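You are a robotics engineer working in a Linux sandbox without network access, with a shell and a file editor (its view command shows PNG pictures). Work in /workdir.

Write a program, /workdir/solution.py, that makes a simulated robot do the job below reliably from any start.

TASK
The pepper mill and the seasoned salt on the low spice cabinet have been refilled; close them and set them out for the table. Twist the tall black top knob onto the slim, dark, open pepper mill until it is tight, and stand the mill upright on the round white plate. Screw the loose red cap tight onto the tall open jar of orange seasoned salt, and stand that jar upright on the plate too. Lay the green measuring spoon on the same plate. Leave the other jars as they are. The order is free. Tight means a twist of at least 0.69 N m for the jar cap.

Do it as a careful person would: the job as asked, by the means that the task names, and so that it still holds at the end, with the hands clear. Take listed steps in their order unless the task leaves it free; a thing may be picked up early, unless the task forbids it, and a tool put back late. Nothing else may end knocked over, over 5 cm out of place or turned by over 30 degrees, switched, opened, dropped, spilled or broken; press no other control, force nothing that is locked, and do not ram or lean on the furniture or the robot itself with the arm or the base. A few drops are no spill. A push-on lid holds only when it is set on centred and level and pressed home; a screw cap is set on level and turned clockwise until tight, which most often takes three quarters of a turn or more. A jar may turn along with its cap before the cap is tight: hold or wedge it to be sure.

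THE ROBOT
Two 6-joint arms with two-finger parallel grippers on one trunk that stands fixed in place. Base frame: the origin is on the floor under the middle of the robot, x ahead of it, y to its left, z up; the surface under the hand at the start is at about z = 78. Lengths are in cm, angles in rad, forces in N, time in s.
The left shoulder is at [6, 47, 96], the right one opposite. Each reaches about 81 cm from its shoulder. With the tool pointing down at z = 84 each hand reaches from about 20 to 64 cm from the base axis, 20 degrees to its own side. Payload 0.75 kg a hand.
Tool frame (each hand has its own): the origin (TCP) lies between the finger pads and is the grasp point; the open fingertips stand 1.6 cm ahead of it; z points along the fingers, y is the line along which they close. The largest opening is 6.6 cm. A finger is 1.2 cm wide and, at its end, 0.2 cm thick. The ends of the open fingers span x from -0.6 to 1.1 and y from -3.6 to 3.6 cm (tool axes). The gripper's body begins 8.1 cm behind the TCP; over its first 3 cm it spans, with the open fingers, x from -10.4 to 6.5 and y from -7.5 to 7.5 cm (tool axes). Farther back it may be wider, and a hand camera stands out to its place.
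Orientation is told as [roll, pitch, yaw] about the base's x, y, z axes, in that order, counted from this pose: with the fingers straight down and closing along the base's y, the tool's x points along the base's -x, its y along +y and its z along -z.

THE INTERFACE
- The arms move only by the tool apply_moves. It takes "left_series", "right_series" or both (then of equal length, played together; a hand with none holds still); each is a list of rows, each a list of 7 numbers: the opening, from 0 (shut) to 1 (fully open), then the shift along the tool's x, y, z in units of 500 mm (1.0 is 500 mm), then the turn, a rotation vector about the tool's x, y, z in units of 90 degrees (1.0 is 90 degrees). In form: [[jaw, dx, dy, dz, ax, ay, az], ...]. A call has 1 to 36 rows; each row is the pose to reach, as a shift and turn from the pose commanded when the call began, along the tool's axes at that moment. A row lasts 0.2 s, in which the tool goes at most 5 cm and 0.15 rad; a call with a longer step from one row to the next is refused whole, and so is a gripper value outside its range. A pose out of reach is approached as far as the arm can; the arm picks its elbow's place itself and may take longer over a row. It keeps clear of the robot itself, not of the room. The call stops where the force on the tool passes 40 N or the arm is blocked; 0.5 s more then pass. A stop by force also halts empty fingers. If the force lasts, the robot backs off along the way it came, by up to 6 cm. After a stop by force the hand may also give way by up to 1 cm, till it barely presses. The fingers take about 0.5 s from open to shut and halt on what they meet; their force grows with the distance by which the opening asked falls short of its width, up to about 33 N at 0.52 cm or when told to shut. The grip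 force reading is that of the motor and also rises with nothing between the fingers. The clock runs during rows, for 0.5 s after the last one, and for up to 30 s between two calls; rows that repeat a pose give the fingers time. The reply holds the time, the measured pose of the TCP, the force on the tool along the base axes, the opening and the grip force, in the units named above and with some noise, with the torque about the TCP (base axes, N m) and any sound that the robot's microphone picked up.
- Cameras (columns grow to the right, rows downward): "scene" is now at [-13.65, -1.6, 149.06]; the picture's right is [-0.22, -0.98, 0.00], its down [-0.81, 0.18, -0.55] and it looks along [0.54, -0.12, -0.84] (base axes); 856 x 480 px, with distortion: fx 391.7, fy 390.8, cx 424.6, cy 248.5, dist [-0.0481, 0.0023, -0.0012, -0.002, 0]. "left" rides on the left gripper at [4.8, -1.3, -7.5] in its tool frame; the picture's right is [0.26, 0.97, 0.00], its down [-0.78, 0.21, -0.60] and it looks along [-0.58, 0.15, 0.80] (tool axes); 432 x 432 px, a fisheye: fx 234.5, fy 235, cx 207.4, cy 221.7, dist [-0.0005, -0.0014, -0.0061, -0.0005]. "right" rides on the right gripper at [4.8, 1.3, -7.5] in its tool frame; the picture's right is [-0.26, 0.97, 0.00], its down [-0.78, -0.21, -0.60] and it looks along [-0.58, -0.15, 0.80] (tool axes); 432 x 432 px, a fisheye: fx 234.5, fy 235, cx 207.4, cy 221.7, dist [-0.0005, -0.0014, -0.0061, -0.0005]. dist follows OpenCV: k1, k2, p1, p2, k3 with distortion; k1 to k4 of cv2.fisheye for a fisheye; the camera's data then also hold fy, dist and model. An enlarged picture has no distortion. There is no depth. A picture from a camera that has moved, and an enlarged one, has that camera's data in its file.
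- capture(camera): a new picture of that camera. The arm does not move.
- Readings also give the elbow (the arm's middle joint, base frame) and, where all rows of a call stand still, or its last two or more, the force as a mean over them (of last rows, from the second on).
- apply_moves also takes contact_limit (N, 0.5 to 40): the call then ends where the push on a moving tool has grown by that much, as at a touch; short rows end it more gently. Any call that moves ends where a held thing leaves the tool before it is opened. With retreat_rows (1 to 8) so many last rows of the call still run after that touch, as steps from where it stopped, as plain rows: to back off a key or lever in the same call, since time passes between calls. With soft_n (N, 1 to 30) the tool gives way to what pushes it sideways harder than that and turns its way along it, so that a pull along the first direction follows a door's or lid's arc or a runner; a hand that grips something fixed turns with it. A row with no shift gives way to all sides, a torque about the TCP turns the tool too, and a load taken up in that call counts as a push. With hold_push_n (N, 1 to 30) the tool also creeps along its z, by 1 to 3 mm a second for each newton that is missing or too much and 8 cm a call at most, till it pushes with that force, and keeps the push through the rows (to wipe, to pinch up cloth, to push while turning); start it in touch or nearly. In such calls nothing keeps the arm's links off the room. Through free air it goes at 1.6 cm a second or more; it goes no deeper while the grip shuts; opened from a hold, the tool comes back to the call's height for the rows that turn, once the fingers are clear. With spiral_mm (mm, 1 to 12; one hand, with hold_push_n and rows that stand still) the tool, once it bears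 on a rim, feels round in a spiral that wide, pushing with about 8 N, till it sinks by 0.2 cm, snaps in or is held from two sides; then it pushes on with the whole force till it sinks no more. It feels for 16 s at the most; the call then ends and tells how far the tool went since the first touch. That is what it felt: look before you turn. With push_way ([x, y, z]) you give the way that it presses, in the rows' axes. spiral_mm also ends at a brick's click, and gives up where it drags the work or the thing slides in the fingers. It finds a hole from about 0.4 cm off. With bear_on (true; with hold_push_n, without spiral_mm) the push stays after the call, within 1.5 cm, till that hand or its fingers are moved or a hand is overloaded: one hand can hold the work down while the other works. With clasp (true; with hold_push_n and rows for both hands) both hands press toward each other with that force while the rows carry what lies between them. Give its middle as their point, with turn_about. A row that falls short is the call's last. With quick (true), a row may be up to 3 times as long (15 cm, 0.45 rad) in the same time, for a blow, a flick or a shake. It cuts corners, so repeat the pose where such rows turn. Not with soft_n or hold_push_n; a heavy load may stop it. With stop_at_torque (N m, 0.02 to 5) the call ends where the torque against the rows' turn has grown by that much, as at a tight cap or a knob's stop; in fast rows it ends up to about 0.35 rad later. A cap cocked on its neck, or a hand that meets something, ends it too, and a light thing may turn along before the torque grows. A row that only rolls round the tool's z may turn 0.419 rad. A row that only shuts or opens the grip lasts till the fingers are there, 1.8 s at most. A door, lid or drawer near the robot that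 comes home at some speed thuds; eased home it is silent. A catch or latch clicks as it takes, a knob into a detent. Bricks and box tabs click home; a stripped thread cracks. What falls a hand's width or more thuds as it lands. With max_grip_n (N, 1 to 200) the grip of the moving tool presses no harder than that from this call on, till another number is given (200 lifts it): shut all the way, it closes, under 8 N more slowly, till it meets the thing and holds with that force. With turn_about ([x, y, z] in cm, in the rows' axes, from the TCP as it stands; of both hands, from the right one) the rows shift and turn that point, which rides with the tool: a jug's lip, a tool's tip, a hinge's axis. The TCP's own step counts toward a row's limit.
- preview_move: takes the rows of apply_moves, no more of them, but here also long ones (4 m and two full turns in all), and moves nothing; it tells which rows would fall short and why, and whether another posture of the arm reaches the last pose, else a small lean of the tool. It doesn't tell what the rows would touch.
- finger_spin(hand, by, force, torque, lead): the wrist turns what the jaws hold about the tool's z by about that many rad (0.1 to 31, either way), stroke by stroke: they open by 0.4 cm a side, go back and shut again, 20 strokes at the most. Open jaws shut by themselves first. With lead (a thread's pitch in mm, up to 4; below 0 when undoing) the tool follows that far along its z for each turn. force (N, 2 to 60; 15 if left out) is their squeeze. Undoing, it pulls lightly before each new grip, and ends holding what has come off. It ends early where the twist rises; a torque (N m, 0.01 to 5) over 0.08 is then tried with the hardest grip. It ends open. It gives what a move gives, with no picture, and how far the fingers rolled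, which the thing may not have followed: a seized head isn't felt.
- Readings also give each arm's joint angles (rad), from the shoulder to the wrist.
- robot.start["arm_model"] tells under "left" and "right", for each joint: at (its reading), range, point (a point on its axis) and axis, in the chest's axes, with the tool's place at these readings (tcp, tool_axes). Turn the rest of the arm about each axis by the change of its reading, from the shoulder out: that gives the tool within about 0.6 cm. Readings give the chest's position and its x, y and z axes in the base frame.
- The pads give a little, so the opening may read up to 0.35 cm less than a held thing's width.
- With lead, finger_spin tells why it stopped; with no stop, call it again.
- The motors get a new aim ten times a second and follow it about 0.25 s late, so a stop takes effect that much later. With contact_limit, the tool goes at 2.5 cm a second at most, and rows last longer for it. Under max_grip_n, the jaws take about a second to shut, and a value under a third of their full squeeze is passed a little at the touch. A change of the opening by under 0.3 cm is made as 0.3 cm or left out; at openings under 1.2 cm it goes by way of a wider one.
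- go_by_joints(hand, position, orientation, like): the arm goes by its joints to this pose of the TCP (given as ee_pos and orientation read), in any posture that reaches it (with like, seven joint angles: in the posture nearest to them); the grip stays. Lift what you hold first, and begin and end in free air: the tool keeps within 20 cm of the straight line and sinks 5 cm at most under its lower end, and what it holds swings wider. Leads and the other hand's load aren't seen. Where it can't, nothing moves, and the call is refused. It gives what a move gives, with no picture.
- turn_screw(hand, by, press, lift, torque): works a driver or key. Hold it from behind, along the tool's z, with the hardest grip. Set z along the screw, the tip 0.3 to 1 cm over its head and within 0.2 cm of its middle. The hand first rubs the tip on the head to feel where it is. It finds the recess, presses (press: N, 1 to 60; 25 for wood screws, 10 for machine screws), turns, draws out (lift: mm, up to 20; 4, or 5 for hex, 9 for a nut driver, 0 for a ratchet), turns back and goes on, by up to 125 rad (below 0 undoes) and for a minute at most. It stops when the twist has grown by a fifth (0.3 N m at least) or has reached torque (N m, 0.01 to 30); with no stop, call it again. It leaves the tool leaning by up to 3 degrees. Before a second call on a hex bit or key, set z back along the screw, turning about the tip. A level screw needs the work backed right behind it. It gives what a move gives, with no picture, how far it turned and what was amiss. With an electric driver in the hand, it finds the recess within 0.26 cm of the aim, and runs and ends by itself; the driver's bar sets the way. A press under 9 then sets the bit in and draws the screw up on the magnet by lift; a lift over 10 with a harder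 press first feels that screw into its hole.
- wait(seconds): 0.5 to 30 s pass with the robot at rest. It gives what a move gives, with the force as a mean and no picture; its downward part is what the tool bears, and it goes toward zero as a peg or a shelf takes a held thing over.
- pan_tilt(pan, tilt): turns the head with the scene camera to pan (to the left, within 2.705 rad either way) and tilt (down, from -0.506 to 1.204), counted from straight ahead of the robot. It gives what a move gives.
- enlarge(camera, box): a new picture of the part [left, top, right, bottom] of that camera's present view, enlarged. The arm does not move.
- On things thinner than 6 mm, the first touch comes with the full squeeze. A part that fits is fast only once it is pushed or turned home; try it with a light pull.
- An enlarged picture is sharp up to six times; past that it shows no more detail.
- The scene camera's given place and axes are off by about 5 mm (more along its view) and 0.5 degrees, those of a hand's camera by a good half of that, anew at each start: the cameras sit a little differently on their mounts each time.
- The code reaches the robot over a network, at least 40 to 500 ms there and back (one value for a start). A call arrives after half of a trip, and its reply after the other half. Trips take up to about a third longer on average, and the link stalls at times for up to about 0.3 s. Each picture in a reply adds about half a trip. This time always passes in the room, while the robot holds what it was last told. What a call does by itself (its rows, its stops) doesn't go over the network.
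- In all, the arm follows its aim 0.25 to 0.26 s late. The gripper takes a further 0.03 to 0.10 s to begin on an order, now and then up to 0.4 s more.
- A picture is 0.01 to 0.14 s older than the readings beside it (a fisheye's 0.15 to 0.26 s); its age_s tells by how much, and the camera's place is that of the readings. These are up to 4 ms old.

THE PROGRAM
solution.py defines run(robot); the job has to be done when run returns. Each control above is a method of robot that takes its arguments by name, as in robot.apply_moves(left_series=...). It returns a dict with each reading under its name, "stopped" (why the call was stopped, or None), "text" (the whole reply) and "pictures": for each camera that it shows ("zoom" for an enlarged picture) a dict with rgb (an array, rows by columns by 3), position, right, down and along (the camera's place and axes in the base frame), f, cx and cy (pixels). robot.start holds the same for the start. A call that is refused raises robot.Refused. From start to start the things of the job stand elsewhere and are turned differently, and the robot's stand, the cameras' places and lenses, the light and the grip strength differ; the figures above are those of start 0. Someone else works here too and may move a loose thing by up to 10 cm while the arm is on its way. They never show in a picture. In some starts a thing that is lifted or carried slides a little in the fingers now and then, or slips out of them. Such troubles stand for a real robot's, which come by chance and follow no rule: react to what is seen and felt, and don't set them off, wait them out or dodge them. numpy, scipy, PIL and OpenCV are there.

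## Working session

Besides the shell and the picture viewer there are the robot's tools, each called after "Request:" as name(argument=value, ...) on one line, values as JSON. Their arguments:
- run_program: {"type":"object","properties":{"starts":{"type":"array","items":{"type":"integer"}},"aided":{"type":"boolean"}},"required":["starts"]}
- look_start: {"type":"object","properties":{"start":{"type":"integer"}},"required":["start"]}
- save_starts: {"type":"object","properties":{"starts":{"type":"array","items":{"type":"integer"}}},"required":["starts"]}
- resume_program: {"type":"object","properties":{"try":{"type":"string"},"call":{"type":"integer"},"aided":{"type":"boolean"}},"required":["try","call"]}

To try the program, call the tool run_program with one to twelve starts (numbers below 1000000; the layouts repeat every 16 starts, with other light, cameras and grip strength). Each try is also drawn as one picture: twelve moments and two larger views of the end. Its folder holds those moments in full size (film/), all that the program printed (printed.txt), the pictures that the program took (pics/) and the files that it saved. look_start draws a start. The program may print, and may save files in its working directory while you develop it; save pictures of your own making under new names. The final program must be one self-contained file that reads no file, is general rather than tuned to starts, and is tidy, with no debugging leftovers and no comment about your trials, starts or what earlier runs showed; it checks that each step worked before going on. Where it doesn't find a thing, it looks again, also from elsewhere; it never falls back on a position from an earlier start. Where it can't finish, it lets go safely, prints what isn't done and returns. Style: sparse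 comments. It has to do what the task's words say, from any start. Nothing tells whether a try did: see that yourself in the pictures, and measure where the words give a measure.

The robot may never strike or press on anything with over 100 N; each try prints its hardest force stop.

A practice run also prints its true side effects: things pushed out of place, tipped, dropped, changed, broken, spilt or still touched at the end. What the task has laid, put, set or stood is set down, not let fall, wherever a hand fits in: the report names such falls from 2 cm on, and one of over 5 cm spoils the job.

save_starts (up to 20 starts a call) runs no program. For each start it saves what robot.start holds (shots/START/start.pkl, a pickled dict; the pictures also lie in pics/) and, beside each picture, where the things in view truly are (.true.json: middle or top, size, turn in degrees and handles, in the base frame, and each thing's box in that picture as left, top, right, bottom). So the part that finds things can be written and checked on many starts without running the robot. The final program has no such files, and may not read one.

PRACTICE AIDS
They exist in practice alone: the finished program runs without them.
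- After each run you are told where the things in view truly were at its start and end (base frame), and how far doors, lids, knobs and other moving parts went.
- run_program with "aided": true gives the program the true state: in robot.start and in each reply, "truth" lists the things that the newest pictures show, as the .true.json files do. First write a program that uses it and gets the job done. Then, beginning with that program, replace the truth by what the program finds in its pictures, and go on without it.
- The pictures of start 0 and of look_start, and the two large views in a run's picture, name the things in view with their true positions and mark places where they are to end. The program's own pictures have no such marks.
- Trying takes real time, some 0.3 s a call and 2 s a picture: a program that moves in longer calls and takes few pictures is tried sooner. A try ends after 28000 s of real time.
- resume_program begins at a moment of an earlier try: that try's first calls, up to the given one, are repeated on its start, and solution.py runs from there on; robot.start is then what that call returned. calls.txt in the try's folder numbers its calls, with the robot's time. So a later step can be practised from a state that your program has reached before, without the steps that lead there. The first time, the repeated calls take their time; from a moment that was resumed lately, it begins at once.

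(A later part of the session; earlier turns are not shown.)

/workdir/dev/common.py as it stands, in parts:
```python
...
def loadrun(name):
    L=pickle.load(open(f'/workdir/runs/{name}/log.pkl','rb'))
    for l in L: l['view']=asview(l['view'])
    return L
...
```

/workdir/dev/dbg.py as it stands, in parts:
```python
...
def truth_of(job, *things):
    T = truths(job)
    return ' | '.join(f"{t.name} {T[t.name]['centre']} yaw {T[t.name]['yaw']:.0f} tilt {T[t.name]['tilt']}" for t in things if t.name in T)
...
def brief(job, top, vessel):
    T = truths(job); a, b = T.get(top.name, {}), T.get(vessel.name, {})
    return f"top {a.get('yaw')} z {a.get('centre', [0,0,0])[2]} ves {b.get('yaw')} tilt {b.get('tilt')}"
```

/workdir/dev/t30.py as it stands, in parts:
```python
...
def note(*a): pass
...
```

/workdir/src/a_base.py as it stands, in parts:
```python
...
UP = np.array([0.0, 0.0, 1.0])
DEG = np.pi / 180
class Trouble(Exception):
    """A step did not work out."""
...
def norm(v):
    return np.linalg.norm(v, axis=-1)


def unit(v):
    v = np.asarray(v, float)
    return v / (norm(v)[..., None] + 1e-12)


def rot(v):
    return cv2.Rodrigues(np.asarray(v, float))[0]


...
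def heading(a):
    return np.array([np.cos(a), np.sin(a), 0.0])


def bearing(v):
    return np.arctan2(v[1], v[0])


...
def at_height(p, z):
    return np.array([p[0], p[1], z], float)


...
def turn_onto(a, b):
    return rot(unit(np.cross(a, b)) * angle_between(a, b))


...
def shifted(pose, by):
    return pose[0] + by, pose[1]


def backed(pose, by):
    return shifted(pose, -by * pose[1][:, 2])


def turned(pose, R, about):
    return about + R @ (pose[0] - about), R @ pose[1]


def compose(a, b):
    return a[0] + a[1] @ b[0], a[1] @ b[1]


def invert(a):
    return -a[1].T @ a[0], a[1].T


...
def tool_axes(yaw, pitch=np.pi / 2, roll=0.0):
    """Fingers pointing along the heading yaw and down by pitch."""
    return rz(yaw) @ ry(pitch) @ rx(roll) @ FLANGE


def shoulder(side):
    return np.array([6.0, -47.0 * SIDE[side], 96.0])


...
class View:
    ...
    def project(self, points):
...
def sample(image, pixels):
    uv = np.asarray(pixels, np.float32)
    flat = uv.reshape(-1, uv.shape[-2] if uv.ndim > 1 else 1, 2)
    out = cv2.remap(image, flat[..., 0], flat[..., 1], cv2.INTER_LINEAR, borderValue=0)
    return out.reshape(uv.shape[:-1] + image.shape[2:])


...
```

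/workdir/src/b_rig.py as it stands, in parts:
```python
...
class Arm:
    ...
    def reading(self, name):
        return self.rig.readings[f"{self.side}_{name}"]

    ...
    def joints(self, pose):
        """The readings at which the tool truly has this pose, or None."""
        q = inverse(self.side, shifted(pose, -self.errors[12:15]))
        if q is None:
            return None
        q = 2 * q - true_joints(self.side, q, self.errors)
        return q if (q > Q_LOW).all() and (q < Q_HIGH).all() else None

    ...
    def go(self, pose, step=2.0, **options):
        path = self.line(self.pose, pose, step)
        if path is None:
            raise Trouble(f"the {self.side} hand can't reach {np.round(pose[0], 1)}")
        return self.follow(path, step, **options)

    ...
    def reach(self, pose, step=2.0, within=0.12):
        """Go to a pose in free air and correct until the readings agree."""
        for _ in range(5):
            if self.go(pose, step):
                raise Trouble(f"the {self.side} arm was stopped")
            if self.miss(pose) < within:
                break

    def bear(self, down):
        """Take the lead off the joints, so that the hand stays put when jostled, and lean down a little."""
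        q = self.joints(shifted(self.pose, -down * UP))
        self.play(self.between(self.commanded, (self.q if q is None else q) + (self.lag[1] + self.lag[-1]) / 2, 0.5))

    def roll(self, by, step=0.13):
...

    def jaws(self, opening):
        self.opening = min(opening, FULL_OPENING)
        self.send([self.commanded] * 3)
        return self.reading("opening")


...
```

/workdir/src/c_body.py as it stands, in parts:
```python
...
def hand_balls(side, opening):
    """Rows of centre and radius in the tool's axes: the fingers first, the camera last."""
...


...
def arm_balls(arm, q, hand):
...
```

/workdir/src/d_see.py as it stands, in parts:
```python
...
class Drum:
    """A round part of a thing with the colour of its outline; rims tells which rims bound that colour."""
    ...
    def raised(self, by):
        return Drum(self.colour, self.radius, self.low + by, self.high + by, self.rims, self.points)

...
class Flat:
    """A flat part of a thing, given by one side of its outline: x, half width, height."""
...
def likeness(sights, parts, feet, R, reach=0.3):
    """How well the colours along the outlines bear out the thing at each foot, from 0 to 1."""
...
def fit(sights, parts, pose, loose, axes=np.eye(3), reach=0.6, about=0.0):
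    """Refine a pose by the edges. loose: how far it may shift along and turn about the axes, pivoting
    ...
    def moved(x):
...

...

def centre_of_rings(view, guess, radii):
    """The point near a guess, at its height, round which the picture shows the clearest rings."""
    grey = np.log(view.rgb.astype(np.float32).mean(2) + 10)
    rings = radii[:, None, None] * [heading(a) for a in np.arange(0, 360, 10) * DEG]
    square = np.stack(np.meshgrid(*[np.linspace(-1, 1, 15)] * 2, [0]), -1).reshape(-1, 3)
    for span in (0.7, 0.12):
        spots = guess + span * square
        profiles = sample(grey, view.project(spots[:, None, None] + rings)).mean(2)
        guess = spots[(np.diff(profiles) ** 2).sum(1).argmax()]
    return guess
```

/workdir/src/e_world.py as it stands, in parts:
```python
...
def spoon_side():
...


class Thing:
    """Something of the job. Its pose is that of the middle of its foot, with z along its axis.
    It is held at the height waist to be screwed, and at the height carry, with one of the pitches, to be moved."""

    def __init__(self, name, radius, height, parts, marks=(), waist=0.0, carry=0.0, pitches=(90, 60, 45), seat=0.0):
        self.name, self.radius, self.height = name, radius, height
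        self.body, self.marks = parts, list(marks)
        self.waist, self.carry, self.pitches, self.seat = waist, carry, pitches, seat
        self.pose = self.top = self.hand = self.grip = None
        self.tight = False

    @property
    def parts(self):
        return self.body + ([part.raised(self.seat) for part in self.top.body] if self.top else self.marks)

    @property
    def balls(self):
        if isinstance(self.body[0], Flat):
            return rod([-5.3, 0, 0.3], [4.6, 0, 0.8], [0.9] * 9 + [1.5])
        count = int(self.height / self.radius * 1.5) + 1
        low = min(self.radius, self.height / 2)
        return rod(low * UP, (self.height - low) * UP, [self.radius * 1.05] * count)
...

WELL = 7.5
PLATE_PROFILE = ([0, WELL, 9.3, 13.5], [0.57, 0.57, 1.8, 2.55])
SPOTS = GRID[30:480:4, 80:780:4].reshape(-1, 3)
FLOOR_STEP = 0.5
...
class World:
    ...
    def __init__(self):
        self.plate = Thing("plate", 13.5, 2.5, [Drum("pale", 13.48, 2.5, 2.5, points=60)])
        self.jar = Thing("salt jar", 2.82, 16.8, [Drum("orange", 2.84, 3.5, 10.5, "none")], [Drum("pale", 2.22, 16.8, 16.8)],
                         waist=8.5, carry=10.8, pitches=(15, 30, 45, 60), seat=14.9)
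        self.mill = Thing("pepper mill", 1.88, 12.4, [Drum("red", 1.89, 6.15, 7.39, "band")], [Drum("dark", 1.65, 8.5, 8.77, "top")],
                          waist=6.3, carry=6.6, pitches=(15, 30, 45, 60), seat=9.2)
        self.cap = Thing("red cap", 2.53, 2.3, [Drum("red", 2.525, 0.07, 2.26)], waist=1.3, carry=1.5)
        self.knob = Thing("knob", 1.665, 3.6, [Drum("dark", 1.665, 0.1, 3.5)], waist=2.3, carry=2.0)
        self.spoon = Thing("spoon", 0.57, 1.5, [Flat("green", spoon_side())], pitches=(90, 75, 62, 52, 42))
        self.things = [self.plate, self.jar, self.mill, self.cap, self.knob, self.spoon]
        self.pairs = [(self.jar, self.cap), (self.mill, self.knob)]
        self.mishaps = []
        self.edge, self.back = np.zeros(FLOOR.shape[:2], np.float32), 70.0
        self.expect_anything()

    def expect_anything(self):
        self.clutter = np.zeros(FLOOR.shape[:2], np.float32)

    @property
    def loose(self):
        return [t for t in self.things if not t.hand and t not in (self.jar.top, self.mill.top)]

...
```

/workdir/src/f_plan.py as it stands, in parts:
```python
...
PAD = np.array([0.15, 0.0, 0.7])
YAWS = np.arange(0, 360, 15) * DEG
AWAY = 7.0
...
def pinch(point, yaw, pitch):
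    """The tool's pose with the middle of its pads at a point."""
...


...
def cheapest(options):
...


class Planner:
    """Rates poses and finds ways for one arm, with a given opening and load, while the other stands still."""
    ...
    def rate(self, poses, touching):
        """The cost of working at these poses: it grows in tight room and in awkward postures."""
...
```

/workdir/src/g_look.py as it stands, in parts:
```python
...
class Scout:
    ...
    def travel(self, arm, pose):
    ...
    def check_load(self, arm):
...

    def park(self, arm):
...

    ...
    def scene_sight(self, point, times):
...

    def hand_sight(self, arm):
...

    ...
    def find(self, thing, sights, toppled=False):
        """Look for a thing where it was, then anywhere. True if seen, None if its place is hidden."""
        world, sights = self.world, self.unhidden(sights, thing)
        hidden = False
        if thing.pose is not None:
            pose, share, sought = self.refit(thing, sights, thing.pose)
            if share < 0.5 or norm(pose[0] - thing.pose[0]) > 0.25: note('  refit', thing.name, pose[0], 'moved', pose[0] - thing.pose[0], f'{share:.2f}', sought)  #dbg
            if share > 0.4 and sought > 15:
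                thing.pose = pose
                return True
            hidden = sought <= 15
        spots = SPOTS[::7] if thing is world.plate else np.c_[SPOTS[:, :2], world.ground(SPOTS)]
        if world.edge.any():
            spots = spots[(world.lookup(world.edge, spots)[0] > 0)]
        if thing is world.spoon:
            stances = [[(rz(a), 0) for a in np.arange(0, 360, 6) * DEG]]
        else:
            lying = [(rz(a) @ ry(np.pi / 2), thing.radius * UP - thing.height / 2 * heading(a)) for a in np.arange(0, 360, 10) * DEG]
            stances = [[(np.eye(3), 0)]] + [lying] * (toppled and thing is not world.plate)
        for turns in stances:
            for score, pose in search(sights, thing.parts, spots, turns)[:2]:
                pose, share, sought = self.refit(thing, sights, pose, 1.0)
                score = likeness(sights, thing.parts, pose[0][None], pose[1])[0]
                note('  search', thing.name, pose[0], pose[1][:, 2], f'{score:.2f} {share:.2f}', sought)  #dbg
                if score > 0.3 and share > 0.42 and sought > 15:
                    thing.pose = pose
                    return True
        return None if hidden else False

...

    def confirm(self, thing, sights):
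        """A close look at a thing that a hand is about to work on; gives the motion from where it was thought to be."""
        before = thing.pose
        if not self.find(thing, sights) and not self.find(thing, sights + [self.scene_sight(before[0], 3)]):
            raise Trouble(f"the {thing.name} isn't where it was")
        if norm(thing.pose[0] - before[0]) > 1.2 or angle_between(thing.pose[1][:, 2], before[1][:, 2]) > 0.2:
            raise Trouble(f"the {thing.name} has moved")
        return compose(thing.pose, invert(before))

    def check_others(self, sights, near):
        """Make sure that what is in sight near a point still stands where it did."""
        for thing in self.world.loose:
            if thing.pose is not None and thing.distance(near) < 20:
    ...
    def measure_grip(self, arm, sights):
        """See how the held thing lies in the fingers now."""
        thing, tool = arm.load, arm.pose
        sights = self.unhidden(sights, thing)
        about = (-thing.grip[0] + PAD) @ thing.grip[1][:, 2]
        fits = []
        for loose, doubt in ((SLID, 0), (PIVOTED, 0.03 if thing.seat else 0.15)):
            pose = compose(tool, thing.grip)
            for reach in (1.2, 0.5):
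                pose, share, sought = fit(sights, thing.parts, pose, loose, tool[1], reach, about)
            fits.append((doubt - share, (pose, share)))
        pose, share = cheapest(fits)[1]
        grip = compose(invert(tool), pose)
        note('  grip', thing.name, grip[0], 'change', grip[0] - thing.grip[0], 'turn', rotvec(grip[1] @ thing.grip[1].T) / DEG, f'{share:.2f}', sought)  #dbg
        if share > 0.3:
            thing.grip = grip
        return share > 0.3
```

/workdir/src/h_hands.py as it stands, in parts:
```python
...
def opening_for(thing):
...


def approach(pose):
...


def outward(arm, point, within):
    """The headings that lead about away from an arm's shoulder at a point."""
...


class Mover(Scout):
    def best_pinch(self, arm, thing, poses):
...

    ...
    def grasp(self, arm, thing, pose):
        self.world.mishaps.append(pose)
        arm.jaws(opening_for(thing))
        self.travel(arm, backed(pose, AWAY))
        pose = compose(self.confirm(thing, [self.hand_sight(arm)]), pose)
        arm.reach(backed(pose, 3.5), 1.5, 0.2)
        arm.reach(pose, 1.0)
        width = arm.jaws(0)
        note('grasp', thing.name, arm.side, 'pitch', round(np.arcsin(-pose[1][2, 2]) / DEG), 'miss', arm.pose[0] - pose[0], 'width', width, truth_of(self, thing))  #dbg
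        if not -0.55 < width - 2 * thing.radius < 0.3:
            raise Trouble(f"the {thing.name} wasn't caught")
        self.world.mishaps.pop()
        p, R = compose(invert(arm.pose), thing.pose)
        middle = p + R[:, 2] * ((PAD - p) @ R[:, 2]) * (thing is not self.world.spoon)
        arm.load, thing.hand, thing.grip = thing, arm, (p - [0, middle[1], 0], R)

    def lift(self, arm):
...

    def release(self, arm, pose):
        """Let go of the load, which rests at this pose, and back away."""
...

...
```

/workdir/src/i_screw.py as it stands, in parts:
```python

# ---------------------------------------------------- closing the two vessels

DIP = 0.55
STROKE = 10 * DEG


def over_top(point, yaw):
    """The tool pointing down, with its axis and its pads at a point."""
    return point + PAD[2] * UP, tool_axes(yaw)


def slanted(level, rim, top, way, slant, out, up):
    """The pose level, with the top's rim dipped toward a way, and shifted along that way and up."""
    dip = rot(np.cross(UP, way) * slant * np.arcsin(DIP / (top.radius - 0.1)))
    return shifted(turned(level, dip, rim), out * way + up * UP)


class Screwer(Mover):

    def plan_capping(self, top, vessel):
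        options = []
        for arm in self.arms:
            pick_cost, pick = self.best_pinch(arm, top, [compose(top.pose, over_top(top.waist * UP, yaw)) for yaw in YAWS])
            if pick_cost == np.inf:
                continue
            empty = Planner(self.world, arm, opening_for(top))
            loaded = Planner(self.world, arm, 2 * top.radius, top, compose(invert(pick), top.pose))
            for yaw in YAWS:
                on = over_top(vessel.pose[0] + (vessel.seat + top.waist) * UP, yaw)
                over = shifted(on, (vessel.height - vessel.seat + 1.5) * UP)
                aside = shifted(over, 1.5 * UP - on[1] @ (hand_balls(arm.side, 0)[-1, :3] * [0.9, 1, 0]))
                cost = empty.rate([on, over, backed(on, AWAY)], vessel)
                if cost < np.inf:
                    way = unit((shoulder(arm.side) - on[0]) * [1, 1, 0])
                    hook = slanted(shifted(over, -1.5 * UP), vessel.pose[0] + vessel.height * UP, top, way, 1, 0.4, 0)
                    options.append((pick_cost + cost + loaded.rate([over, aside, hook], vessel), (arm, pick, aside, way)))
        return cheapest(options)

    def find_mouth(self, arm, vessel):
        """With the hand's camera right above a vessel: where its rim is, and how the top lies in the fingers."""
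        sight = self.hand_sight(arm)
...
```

View /workdir/dev/z.png

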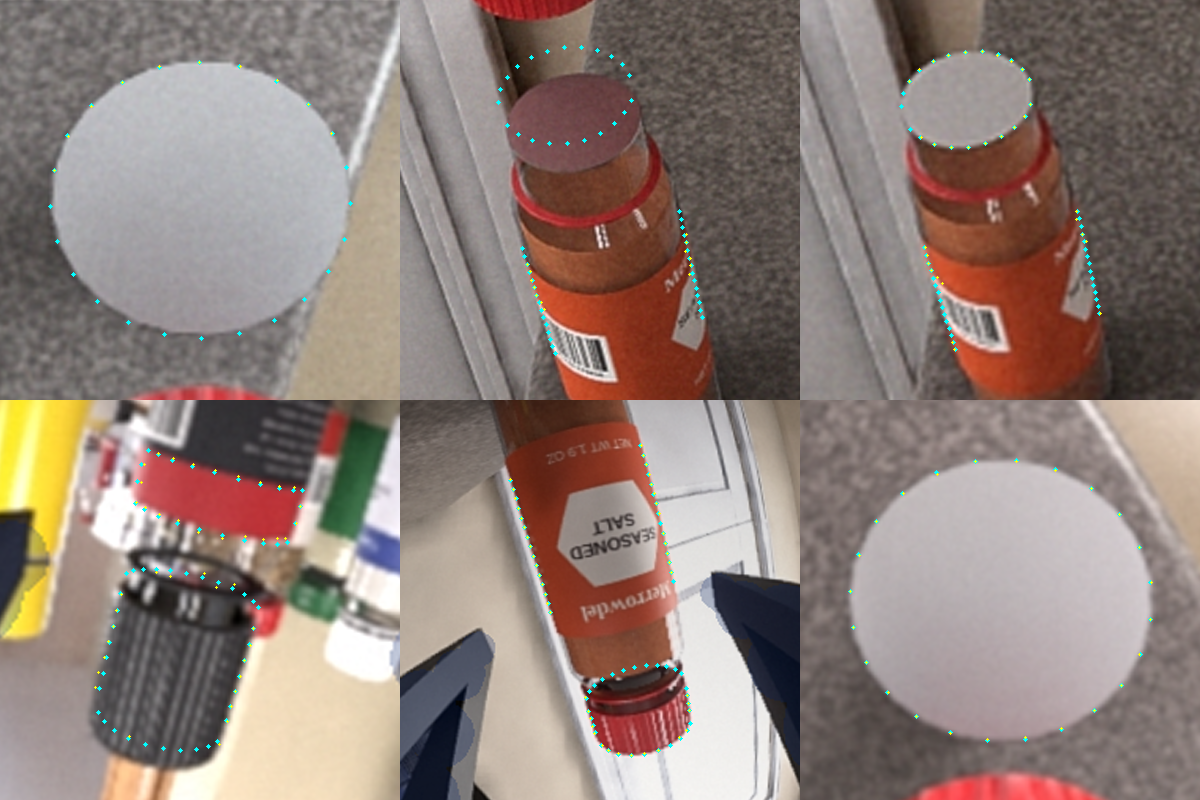

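```bash
cd /workdir; python3 - <<'E'
def sub(path, old, new):
    s=open(path).read(); assert s.count(old)==1, (path, old, s.count(old)); open(path,'w').write(s.replace(old,new))
s=open('src/d_see.py').read()
s=s[:s.index('def centre_of_rings')]+'''def centre_of_rings(view, guess, radii):
    """The point near a guess, at its height, round which the picture shows the clearest rings; and how clear."""
    tones = np.log(view.rgb.astype(np.float32) + 10)
    rings = radii[:, None, None] * [heading(a) for a in np.arange(0, 360, 10) * DEG]
    square = np.stack(np.meshgrid(*[np.linspace(-1, 1, 15)] * 2, [0]), -1).reshape(-1, 3)
    for span in (0.8, 0.12):
        spots = guess + span * square
        steps = np.diff(sample(tones, view.project(spots[:, None, None] + rings)), axis=1)
        scores = (steps.mean(2) ** 2).sum((1, 2))
        guess = spots[scores.argmax()]
    return guess, norm(np.median(steps[scores.argmax()], 1)).max()
'''
open('src/d_see.py','w').write(s)
sub('src/d_see.py','return Drum(self.colour, self.radius, self.low + by, self.high + by, self.rims, self.points)','return Drum(self.colour, self.radius, self.low + by, self.high + by, "top")')
E
cat > dev/t32.py <<'E'
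exec(open('dev/t10.py').read())
import os
for d in sorted(glob.glob('runs/01[2-6]_*')):
    if not os.path.exists(d+'/log.pkl'): continue
    L=loadrun(d[5:])
    for k,l in enumerate(L):
        if l['tag']=='scene' or 'poses' not in l: continue
        v=l['view']
        for name,z,radii in (('salt jar',16.8,np.arange(1.8,2.7,0.1)),('pepper mill',8.77,np.arange(1.05,1.85,0.1))):
            p=l['poses'][name]
            if p is not None and norm(v.p[:2]-p[0][:2])<2.5:
                c,q=centre_of_rings(v,p[0]+z*UP,radii)
                print(d,k,name,c-p[0],f'{q:.2f}','shifted:',[round(float(centre_of_rings(v,p[0]+z*UP+o,radii)[1]),2) for o in ([1.5,0,0],[0,2.5,0],[0,-4,0],[-5,0,0],[-3,-6,0])])
E
python3 dev/t32.py
```

```text
runs/012_start12 2 salt jar [ 0.08 -0.03 16.8 ] 0.59 shifted: [0.02, 0.01, 0.05, 0.07, 0.08]
runs/012_start12 5 pepper mill [0.   0.06 8.77] 1.30 shifted: [0.25, 0.07, 0.08, 0.04, 0.1]
runs/012_start3 2 salt jar [ 0.03 -0.02 16.8 ] 0.48 shifted: [0.02, 0.02, 0.06, 0.03, 0.07]
runs/012_start3 5 pepper mill [-0.1   0.11  8.77] 1.31 shifted: [0.35, 0.1, 0.07, 0.04, 0.0]
runs/015_start12 2 salt jar [ 0.05  0.   16.8 ] 0.56 shifted: [0.02, 0.01, 0.05, 0.0, 0.06]
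runs/015_start12 5 pepper mill [0.08 0.1  8.77] 1.21 shifted: [0.26, 0.07, 0.11, 0.07, 0.0]
runs/015_start12 7 pepper mill [-0.05 -0.02  8.77] 1.09 shifted: [0.28, 0.06, 0.1, 0.03, 0.0]
runs/015_start12 9 pepper mill [ 0.03 -0.03  8.77] 1.11 shifted: [0.21, 0.05, 0.08, 0.07, 0.0]
runs/015_start12 11 pepper mill [-0.02  0.    8.77] 1.33 shifted: [0.2, 0.09, 0.07, 0.09, 0.0]
runs/015_start12 13 pepper mill [0.06 0.03 8.77] 1.26 shifted: [0.39, 0.04, 0.08, 0.06, 0.0]
runs/015_start3 2 salt jar [-0.92 -0.65 16.8 ] 0.02 shifted: [0.03, 0.01, 0.02, 0.0, 0.0]
runs/015_start3 5 pepper mill [0.19 0.11 8.77] 1.31 shifted: [0.41, 0.06, 0.05, 0.07, 0.0]
runs/015_start3 7 pepper mill [-0.05 -0.03  8.77] 1.24 shifted: [0.15, 0.09, 0.03, 0.06, 0.0]
runs/015_start3 9 pepper mill [0.02 0.02 8.77] 1.26 shifted: [0.26, 0.06, 0.03, 0.07, 0.0]
runs/015_start3 11 pepper mill [ 0.02 -0.02  8.77] 1.26 shifted: [0.24, 0.09, 0.03, 0.05, 0.0]
runs/015_start3 13 pepper mill [ 0.   -0.02  8.77] 1.36 shifted: [0.21, 0.09, 0.03, 0.09, 0.0]
runs/015_start3 15 pepper mill [0.02 0.02 8.77] 1.14 shifted: [0.26, 0.07, 0.02, 0.06, 0.0]
runs/015_start3 17 pepper mill [0.02 0.02 8.77] 1.23 shifted: [0.29, 0.09, 0.03, 0.05, 0.0]
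runs/015_start3 19 pepper mill [-0.02  0.02  8.77] 1.15 shifted: [0.19, 0.07, 0.02, 0.06, 0.0]
runs/015_start3 21 pepper mill [0.   0.02 8.77] 1.31 shifted: [0.21, 0.07, 0.01, 0.06, 0.0]
runs/015_start3 23 pepper mill [ 0.   -0.03  8.77] 1.25 shifted: [0.26, 0.06, 0.04, 0.03, 0.0]
runs/016_start12 2 salt jar [ 0.1  0.  16.8] 0.58 shifted: [0.02, 0.01, 0.06, 0.0, 0.04]
runs/016_start12 5 pepper mill [0.1  0.11 8.77] 1.28 shifted: [0.41, 0.05, 0.08, 0.05, 0.0]
runs/016_start3 2 salt jar [-0.92 -0.54 16.8 ] 0.02 shifted: [0.03, 0.01, 0.03, 0.0, 0.0]
runs/016_start5 2 salt jar [-0.08 -0.06 16.8 ] 0.43 shifted: [0.01, 0.01, 0.05, 0.0, 0.0]
runs/016_start5 5 pepper mill [ 0.06 -0.05  8.77] 1.31 shifted: [0.26, 0.09, 0.09, 0.04, 0.05]
```

```bash
cd /workdir; python3 - <<'E'
s=open('src/d_see.py').read()
s=s[:s.index('def centre_of_rings')]+'''def centre_of_rings(view, guess, radii):
    """The point near a guess, at its height, round which the picture shows the clearest rings; and how clear."""
    tones = np.log(view.rgb.astype(np.float32) + 10)
    rings = radii[:, None, None] * [heading(a) for a in np.arange(0, 360, 10) * DEG]
    square = np.stack(np.meshgrid(*[np.linspace(-1, 1, 17)] * 2, [0]), -1).reshape(-1, 3)
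    for span in (0.8, 0.12):
        spots = guess + span * square
        steps = np.diff(sample(tones, view.project(spots[:, None, None] + rings)), axis=1)
        contrast = norm(np.sort(steps, axis=2)[:, :, 8:-8].mean(2))
        best = norm(contrast).argmax()
        guess = spots[best]
    return guess, contrast[best].max()
'''
open('src/d_see.py','w').write(s)
E
python3 dev/t32.py
```

```text
runs/012_start12 2 salt jar [ 0.1  -0.03 16.8 ] 0.60 shifted: [0.04, 0.02, 0.07, 0.09, 0.06]
runs/012_start12 5 pepper mill [0.   0.07 8.77] 1.34 shifted: [0.31, 0.1, 0.1, 0.11, 0.15]
runs/012_start3 2 salt jar [ 0.02  0.   16.8 ] 0.47 shifted: [0.06, 0.02, 0.07, 0.08, 0.06]
runs/012_start3 5 pepper mill [0.07 0.1  8.77] 1.39 shifted: [0.37, 0.1, 0.08, 0.07, 0.04]
runs/015_start12 2 salt jar [ 0.07 -0.02 16.8 ] 0.57 shifted: [0.03, 0.02, 0.08, 0.04, 0.05]
runs/015_start12 5 pepper mill [0.07 0.08 8.77] 1.14 shifted: [0.35, 0.08, 0.1, 0.16, 0.03]
runs/015_start12 7 pepper mill [-0.03 -0.02  8.77] 1.09 shifted: [0.33, 0.08, 0.09, 0.14, 0.04]
runs/015_start12 9 pepper mill [ 0.03 -0.03  8.77] 1.11 shifted: [0.43, 0.08, 0.1, 0.15, 0.03]
runs/015_start12 11 pepper mill [-0.02  0.02  8.77] 1.18 shifted: [0.35, 0.08, 0.1, 0.15, 0.03]
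runs/015_start12 13 pepper mill [0.07 0.03 8.77] 1.26 shifted: [0.4, 0.08, 0.13, 0.12, 0.02]
runs/015_start3 2 salt jar [ 0.   -0.09 16.8 ] 0.40 shifted: [0.05, 0.02, 0.12, 0.03, 0.05]
runs/015_start3 5 pepper mill [0.2  0.1  8.77] 1.35 shifted: [0.52, 0.11, 0.07, 0.09, 0.02]
runs/015_start3 7 pepper mill [-0.04 -0.02  8.77] 1.24 shifted: [0.2, 0.1, 0.06, 0.08, 0.03]
runs/015_start3 9 pepper mill [0.   0.02 8.77] 1.31 shifted: [0.23, 0.1, 0.07, 0.1, 0.03]
runs/015_start3 11 pepper mill [ 0.03 -0.02  8.77] 1.23 shifted: [0.34, 0.11, 0.07, 0.08, 0.03]
runs/015_start3 13 pepper mill [-0.02 -0.03  8.77] 1.31 shifted: [0.27, 0.14, 0.08, 0.09, 0.03]
runs/015_start3 15 pepper mill [-0.02  0.    8.77] 1.20 shifted: [0.25, 0.08, 0.07, 0.1, 0.03]
runs/015_start3 17 pepper mill [0.02 0.03 8.77] 1.20 shifted: [0.24, 0.1, 0.07, 0.09, 0.02]
runs/015_start3 19 pepper mill [-0.02  0.03  8.77] 1.18 shifted: [0.28, 0.11, 0.06, 0.09, 0.02]
runs/015_start3 21 pepper mill [0.02 0.03 8.77] 1.35 shifted: [0.25, 0.12, 0.06, 0.1, 0.03]
runs/015_start3 23 pepper mill [ 0.02 -0.02  8.77] 1.25 shifted: [0.17, 0.09, 0.06, 0.08, 0.02]
runs/016_start12 2 salt jar [ 0.13  0.   16.8 ] 0.58 shifted: [0.03, 0.03, 0.07, 0.03, 0.06]
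runs/016_start12 5 pepper mill [0.09 0.08 8.77] 1.31 shifted: [0.39, 0.1, 0.11, 0.14, 0.02]
runs/016_start3 2 salt jar [ 0.   -0.04 16.8 ] 0.46 shifted: [0.05, 0.02, 0.11, 0.03, 0.07]
runs/016_start5 2 salt jar [-0.07 -0.05 16.8 ] 0.43 shifted: [0.06, 0.02, 0.1, 0.07, 0.03]
runs/016_start5 5 pepper mill [ 0.07 -0.06  8.77] 1.34 shifted: [0.46, 0.08, 0.05, 0.08, 0.06]
```

```bash
cd /workdir; cat > dev/ed.py <<'E'
def sub(path, old, new, count=1):
    path='/workdir/src/'+path
    s=open(path).read(); assert s.count(old)==count, (path, old, s.count(old)); open(path,'w').write(s.replace(old,new))
def between(path, start, end, new):
    path='/workdir/src/'+path
    s=open(path).read(); a=s.index(start); b=s.index(end,a+1) if end else len(s); open(path,'w').write(s[:a]+new+s[b:])
E
python3 - <<'E'
exec(open('dev/ed.py').read())
between('e_world.py','class Thing:','    @property\n    def balls','''class Thing:
    """Something of the job. Its pose is that of the middle of its foot, with z along its axis.
    It is held at the height waist to be screwed, and at the height carry, with one of the pitches, to be moved."""

    def __init__(self, name, radius, height, body, waist=0.0, carry=0.0, pitches=(90, 60, 45)):
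        self.name, self.radius, self.height, self.body = name, radius, height, body
        self.waist, self.carry, self.pitches = waist, carry, pitches
        self.pose = self.hand = self.grip = None

    @property
    def parts(self):
        return self.body

''')
sub('e_world.py','''

WELL = 7.5''','''

class Vessel(Thing):
    """A thing that takes a top at the height seat. While it is open it shows the marks, and from above the rings
    of its mouth (height, radii, least contrast). twists: the torque that is enough for it, and the one aimed at."""

    def __init__(self, name, radius, height, body, waist, carry, top, seat, marks, mouth, twists):
        super().__init__(name, radius, height, body, waist, carry, (15, 30, 45, 60))
        self.top, self.seat, self.marks, self.mouth, self.twists = top, seat, marks, mouth, twists
        self.closed = self.tight = False

    @property
    def top_height(self):
        return self.seat + 0.28 * (not self.tight)

    @property
    def parts(self):
        return self.body + ([part.raised(self.top_height) for part in self.top.body] if self.closed else self.marks)


WELL = 7.5''')
between('e_world.py','        self.jar = Thing(','        self.mishaps = []','''        self.cap = Thing("red cap", 2.53, 2.3, [Drum("red", 2.525, 0.07, 2.26)], waist=1.3, carry=1.5)
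        self.knob = Thing("knob", 1.665, 3.6, [Drum("dark", 1.665, 0.1, 3.5)], waist=2.3, carry=2.0)
        self.spoon = Thing("spoon", 0.57, 1.5, [Flat("green", spoon_side())], pitches=(90, 75, 62, 52, 42))
        self.jar = Vessel("salt jar", 2.82, 16.8, [Drum("orange", 2.84, 3.5, 10.5, "none")], waist=8.5, carry=10.8,
                          top=self.cap, seat=14.87, marks=[Drum("pale", 2.22, 16.8, 16.8)],
                          mouth=(16.8, np.arange(1.8, 2.7, 0.1), 0.17), twists=(0.8, 1.0))
        self.mill = Vessel("pepper mill", 1.88, 12.4, [Drum("red", 1.89, 6.15, 7.39, "band")], waist=6.3, carry=6.6,
                           top=self.knob, seat=9.15, marks=[Drum("dark", 1.65, 8.5, 8.77, "top")],
                           mouth=(8.77, np.arange(1.05, 1.85, 0.1), 0.65), twists=(0.3, 0.72))
        self.things = [self.plate, self.jar, self.mill, self.cap, self.knob, self.spoon]
        self.vessels = [self.jar, self.mill]
''')
sub('e_world.py','''        return [t for t in self.things if not t.hand and t not in (self.jar.top, self.mill.top)]''','''        return [t for t in self.things if not t.hand and not any(v.closed and v.top is t for v in self.vessels)]''')
sub('g_look.py','0.03 if thing.seat else 0.15','0.03 if thing in self.world.vessels else 0.15')
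sub('g_look.py','''        before = thing.pose
        if not self.find(thing, sights) and not self.find(thing, sights + [self.scene_sight(before[0], 3)]):
            raise Trouble(f"the {thing.name} isn't where it was")
''','''        before = thing.pose
        if self.find(thing, [sight]):
            # One picture tells little about distance along its line of sight.
            along = unit(before[0] + thing.waist * UP - sight.view.p)
            change = thing.pose[0] - before[0]
            if norm(change) < 2:
                thing.pose = shifted(thing.pose, -0.8 * (change @ along) * along * [1, 1, 0])
        elif not self.find(thing, [sight, self.scene_sight(before[0], 3)]):
            raise Trouble(f"the {thing.name} isn't where it was")
''')
sub('g_look.py','def confirm(self, thing, sights):','def confirm(self, thing, sight):')
sub('h_hands.py','self.confirm(thing, [self.hand_sight(arm)])','self.confirm(thing, self.hand_sight(arm))')
sub('g_look.py','''            if share > 0.4 and sought > 15:
                thing.pose = pose''','''            if sought > 15 and (share > 0.4 or share > 0.25 and likeness(sights, thing.parts, pose[0][None], pose[1])[0] > 0.28):
                thing.pose = pose''')
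sub('g_look.py','if score > 0.3 and share > 0.42 and sought > 15:','if score > 0.28 and share > 0.3 and score + share > 0.68 and sought > 15:')
open('src/i_screw.py','w').write('''

# ---------------------------------------------------- closing the two vessels

DIP = 0.55


def over_top(point, yaw):
    """The tool pointing down, with its axis and its pads at a point."""
    return point + PAD[2] * UP, tool_axes(yaw)


def slanted(level, rim, top, way, slant, out, up):
    """The pose level with the top's rim dipped toward a way, then shifted along that way and up."""
    dip = rot(np.cross(UP, way) * slant * np.arcsin(DIP / (top.radius - 0.1)))
    return shifted(turned(level, dip, rim), out * way + up * UP)


class Screwer(Mover):

    def plan_capping(self, vessel):
        top, foot, options = vessel.top, vessel.pose[0], []
        for arm in self.arms:
            pick_cost, pick = self.best_pinch(arm, top, [compose(top.pose, over_top(top.waist * UP, yaw)) for yaw in YAWS])
            if pick_cost == np.inf:
                continue
            empty = Planner(self.world, arm, opening_for(top))
            loaded = Planner(self.world, arm, 2 * top.radius, top, compose(invert(pick), top.pose))
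            way = unit((shoulder(arm.side) - foot) * [1, 1, 0])
            for yaw in YAWS:
                on, level = (over_top(foot + (height + top.waist) * UP, yaw) for height in (vessel.seat, vessel.height))
                cost = empty.rate([on, level, backed(on, AWAY)], vessel)
                if cost < np.inf:
                    hook = slanted(level, foot + vessel.height * UP, top, way, 1, 0.4, 0)
                    aside = shifted(level, 3 * UP - on[1] @ (hand_balls(arm.side, 0)[-1, :3] * [0.9, 1, 0]))
                    options.append((pick_cost + cost + loaded.rate([hook, aside], vessel), (arm, pick, aside, way)))
        return cheapest(options)

    def find_mouth(self, arm, vessel):
        """With the hand's camera right above a vessel: where its rim is, and how the top lies in the fingers."""
        sight = self.hand_sight(arm)
        self.measure_grip(arm, [sight])
        self.check_load(arm)
        height, radii, clear = vessel.mouth
        centre, contrast = centre_of_rings(sight.view, vessel.pose[0] + height * UP, radii)
        note('  rings', centre - vessel.pose[0], f'{contrast:.2f}')  #dbg
        if contrast > clear:
            vessel.pose = centre - height * UP, vessel.pose[1]
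        else:
            self.confirm(vessel, self.scene_sight(vessel.pose[0] + 6 * UP, 4))
        return vessel.pose[0] + vessel.height * UP

    def ease_on(self, arm, vessel, rim, level, way):
        """Hook the top's rim over the neck at a slant, which centres the neck in it; then level and lower it."""
        top, depth = vessel.top, vessel.height - vessel.top_height
        for up in (1.4, 0.75):
            arm.reach(slanted(level, rim, top, way, 1, 0.4, up), 0.7, 0.1)
        for slant, out, up in ((1, 0.35, 0.25), (1, -0.2, 0.05), (0.5, -0.2, -0.25), (0, -0.15, -0.6)):
            arm.go(slanted(level, rim, top, way, slant, out, up), 0.25)
        for sink in (1.2, depth + 0.2):
            arm.go(shifted(level, -sink * UP), 0.25)
            sunk = level[0][2] - arm.pose[0][2]
            note('   ', f'{sink:.1f}', arm.pose[0] - level[0], truth_of(self, top, vessel))  #dbg
            if sunk < sink - 0.4:
                break
        self.check_load(arm)
        return sunk > depth - 0.5

    def put_on(self, vessel, arm, pick, aside, way):
        top = vessel.top
        self.grasp(arm, top, pick)
        self.lift(arm)
        self.travel(arm, aside)
        for _ in range(5):
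            rim = self.find_mouth(arm, vessel)
            R = aside[1] @ top.grip[1]
            level = compose((rim, turn_onto(R[:, 2], UP) @ R), invert(top.grip))
            if self.ease_on(arm, vessel, rim, level, way):
                vessel.closed = True
                return self.release(arm, top.pose)
            arm.go((at_height(arm.pose[0], level[0][2] + 1.5), arm.pose[1]), 0.5)
            arm.reach(aside, 1.5, 0.3)
        raise Trouble(f"the {top.name} wouldn't go onto the {vessel.name}")

    def plan_tightening(self, vessel):
        top, foot, options = vessel.top, vessel.pose[0], []
        point = foot + (vessel.seat + top.waist) * UP
        for twister, pitch in [(arm, pitch * DEG) for arm in self.arms for pitch in (10, 20)]:
            holder = twister.partner
            yaws = bearing(foot - shoulder(twister.side)) + np.arange(150, -151, -15) * DEG
            if twister.joints(backed(over_top(point, yaws[10]), AWAY)) is None:
                continue
            holds = [pinch(foot + vessel.waist * UP, yaw, pitch) for yaw in outward(holder, foot, 1.1)]
            cost, hold = self.best_pinch(holder, vessel, holds)
            if cost == np.inf:
                continue
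            other = arm_balls(holder, holder.joints(hold), hand_balls(holder.side, 2 * vessel.radius))
            twisting = Planner(self.world, twister, opening_for(top), other=other)
            costs = np.array([twisting.rate(approach(over_top(point, yaw)), vessel) for yaw in yaws])
            runs, count = ndimage.label(costs < costs.min() + 3)
            for run in (np.flatnonzero(runs == k + 1) for k in range(count)):
                if len(run) > 4:
                    first, last = yaws[run[[0, -1]]]
                    options.append((cost + costs[run].mean() / 2 + 8 / len(run), (twister, hold, first, first - last)))
        return cheapest(options)

    def find_top(self, twister, vessel):
        """The point on the top's axis where the pads belong."""
        top = vessel.top
        seated = compose(vessel.pose, (vessel.top_height * UP, np.eye(3)))
        pose, share, sought = fit([self.hand_sight(twister)], top.parts, seated, SEATED, reach=0.9)
        note('  top', pose[0] - seated[0], f'{share:.2f}', sought)  #dbg
        return (pose if share > 0.3 else seated)[0] + (top.waist - 0.2) * UP

    def stroke(self, twister, vessel, sweep, idle):
        """Grip the top and turn it till the twist is as aimed at, or something slips; gives the twists felt."""
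        width = twister.jaws(0)
        note('stroke', width, twister.reading('grasp_force'), f'idle {idle:.2f}', truth_of(self, vessel.top, vessel))  #dbg
        if not -0.4 < width - 2 * vessel.top.radius < 0.3:
            raise Trouble(f"the {vessel.top.name} wasn't caught")
        twister.bear(0.4)
        places, twists, turn = [arm.pose[0] for arm in self.arms], [0.0], 0.0
        while turn < sweep - 9 * DEG and twists[-1] < vessel.twists[1] and sum(t > 0.22 for t in twists) < 10:
            step = (10 if max(twists[-3:]) < 0.13 else 3) * DEG
            stopped = twister.roll(step, 0.09)
            turn += step
            twists.append(twister.reading("ft_torque")[2] - idle)
            drift = max(norm((arm.pose[0] - p)[:2]) for arm, p in zip(self.arms, places))
            if twists[-1] > 0.22: note(f'  {turn / DEG:.0f} {twists[-1]:.2f} drift {drift:.2f}', brief(self, vessel.top, vessel))  #dbg
            if stopped or drift > 0.6:
                break
        twister.bear(0)
        twister.jaws(opening_for(vessel.top))
        return twists, turn

    def tighten(self, vessel, twister, hold, first, sweep):
        top, holder = vessel.top, twister.partner
        self.grasp(holder, vessel, hold)
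        holder.bear(0.8)
        twister.jaws(opening_for(top))
        self.travel(twister, backed(over_top(vessel.pose[0] + (vessel.seat + top.waist) * UP, first), AWAY))
        start = over_top(self.find_top(twister, vessel), first)
        idle = twister.roll_friction()
        twister.reach(backed(start, 3), 1.5, 0.15)
        total = 0.0
        for _ in range(12):
            twister.reach(start, 0.8)
            twists, turn = self.stroke(twister, vessel, sweep, idle)
            total += turn
            strained = sum(t > 0.22 for t in twists)
            vessel.tight = max(twists) >= vessel.twists[1] or strained >= 7 and max(twists) >= vessel.twists[0]
            if vessel.tight or total > 4 * np.pi or strained >= 10:
                break
            twister.roll(-turn)
        twister.go(backed(twister.pose, AWAY), 1.2)
        self.park(twister)
        self.release(holder, vessel.pose)
        note('  ->', vessel.tight, round(total / DEG), truth_of(self, top, vessel))  #dbg
        if not vessel.tight:
            raise Trouble(f"the {top.name} didn't come tight")
''')
sub('g_look.py','SLID = ','SEATED = np.array([0.5, 0.5, 0.15, 1e-4, 1e-4, 1e-4])\nSLID = ')
sub('b_rig.py','''    def jaws(''','''    def roll_friction(self):
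        """The torque about the vertical that is read while the empty hand rolls clockwise."""
        torques = []
        for _ in range(4):
            self.roll(3 * DEG)
            torques.append(self.reading("ft_torque")[2])
        self.roll(-12 * DEG)
        return np.mean(torques[1:])

    def jaws(''')
E
```

```text
(no output)
```

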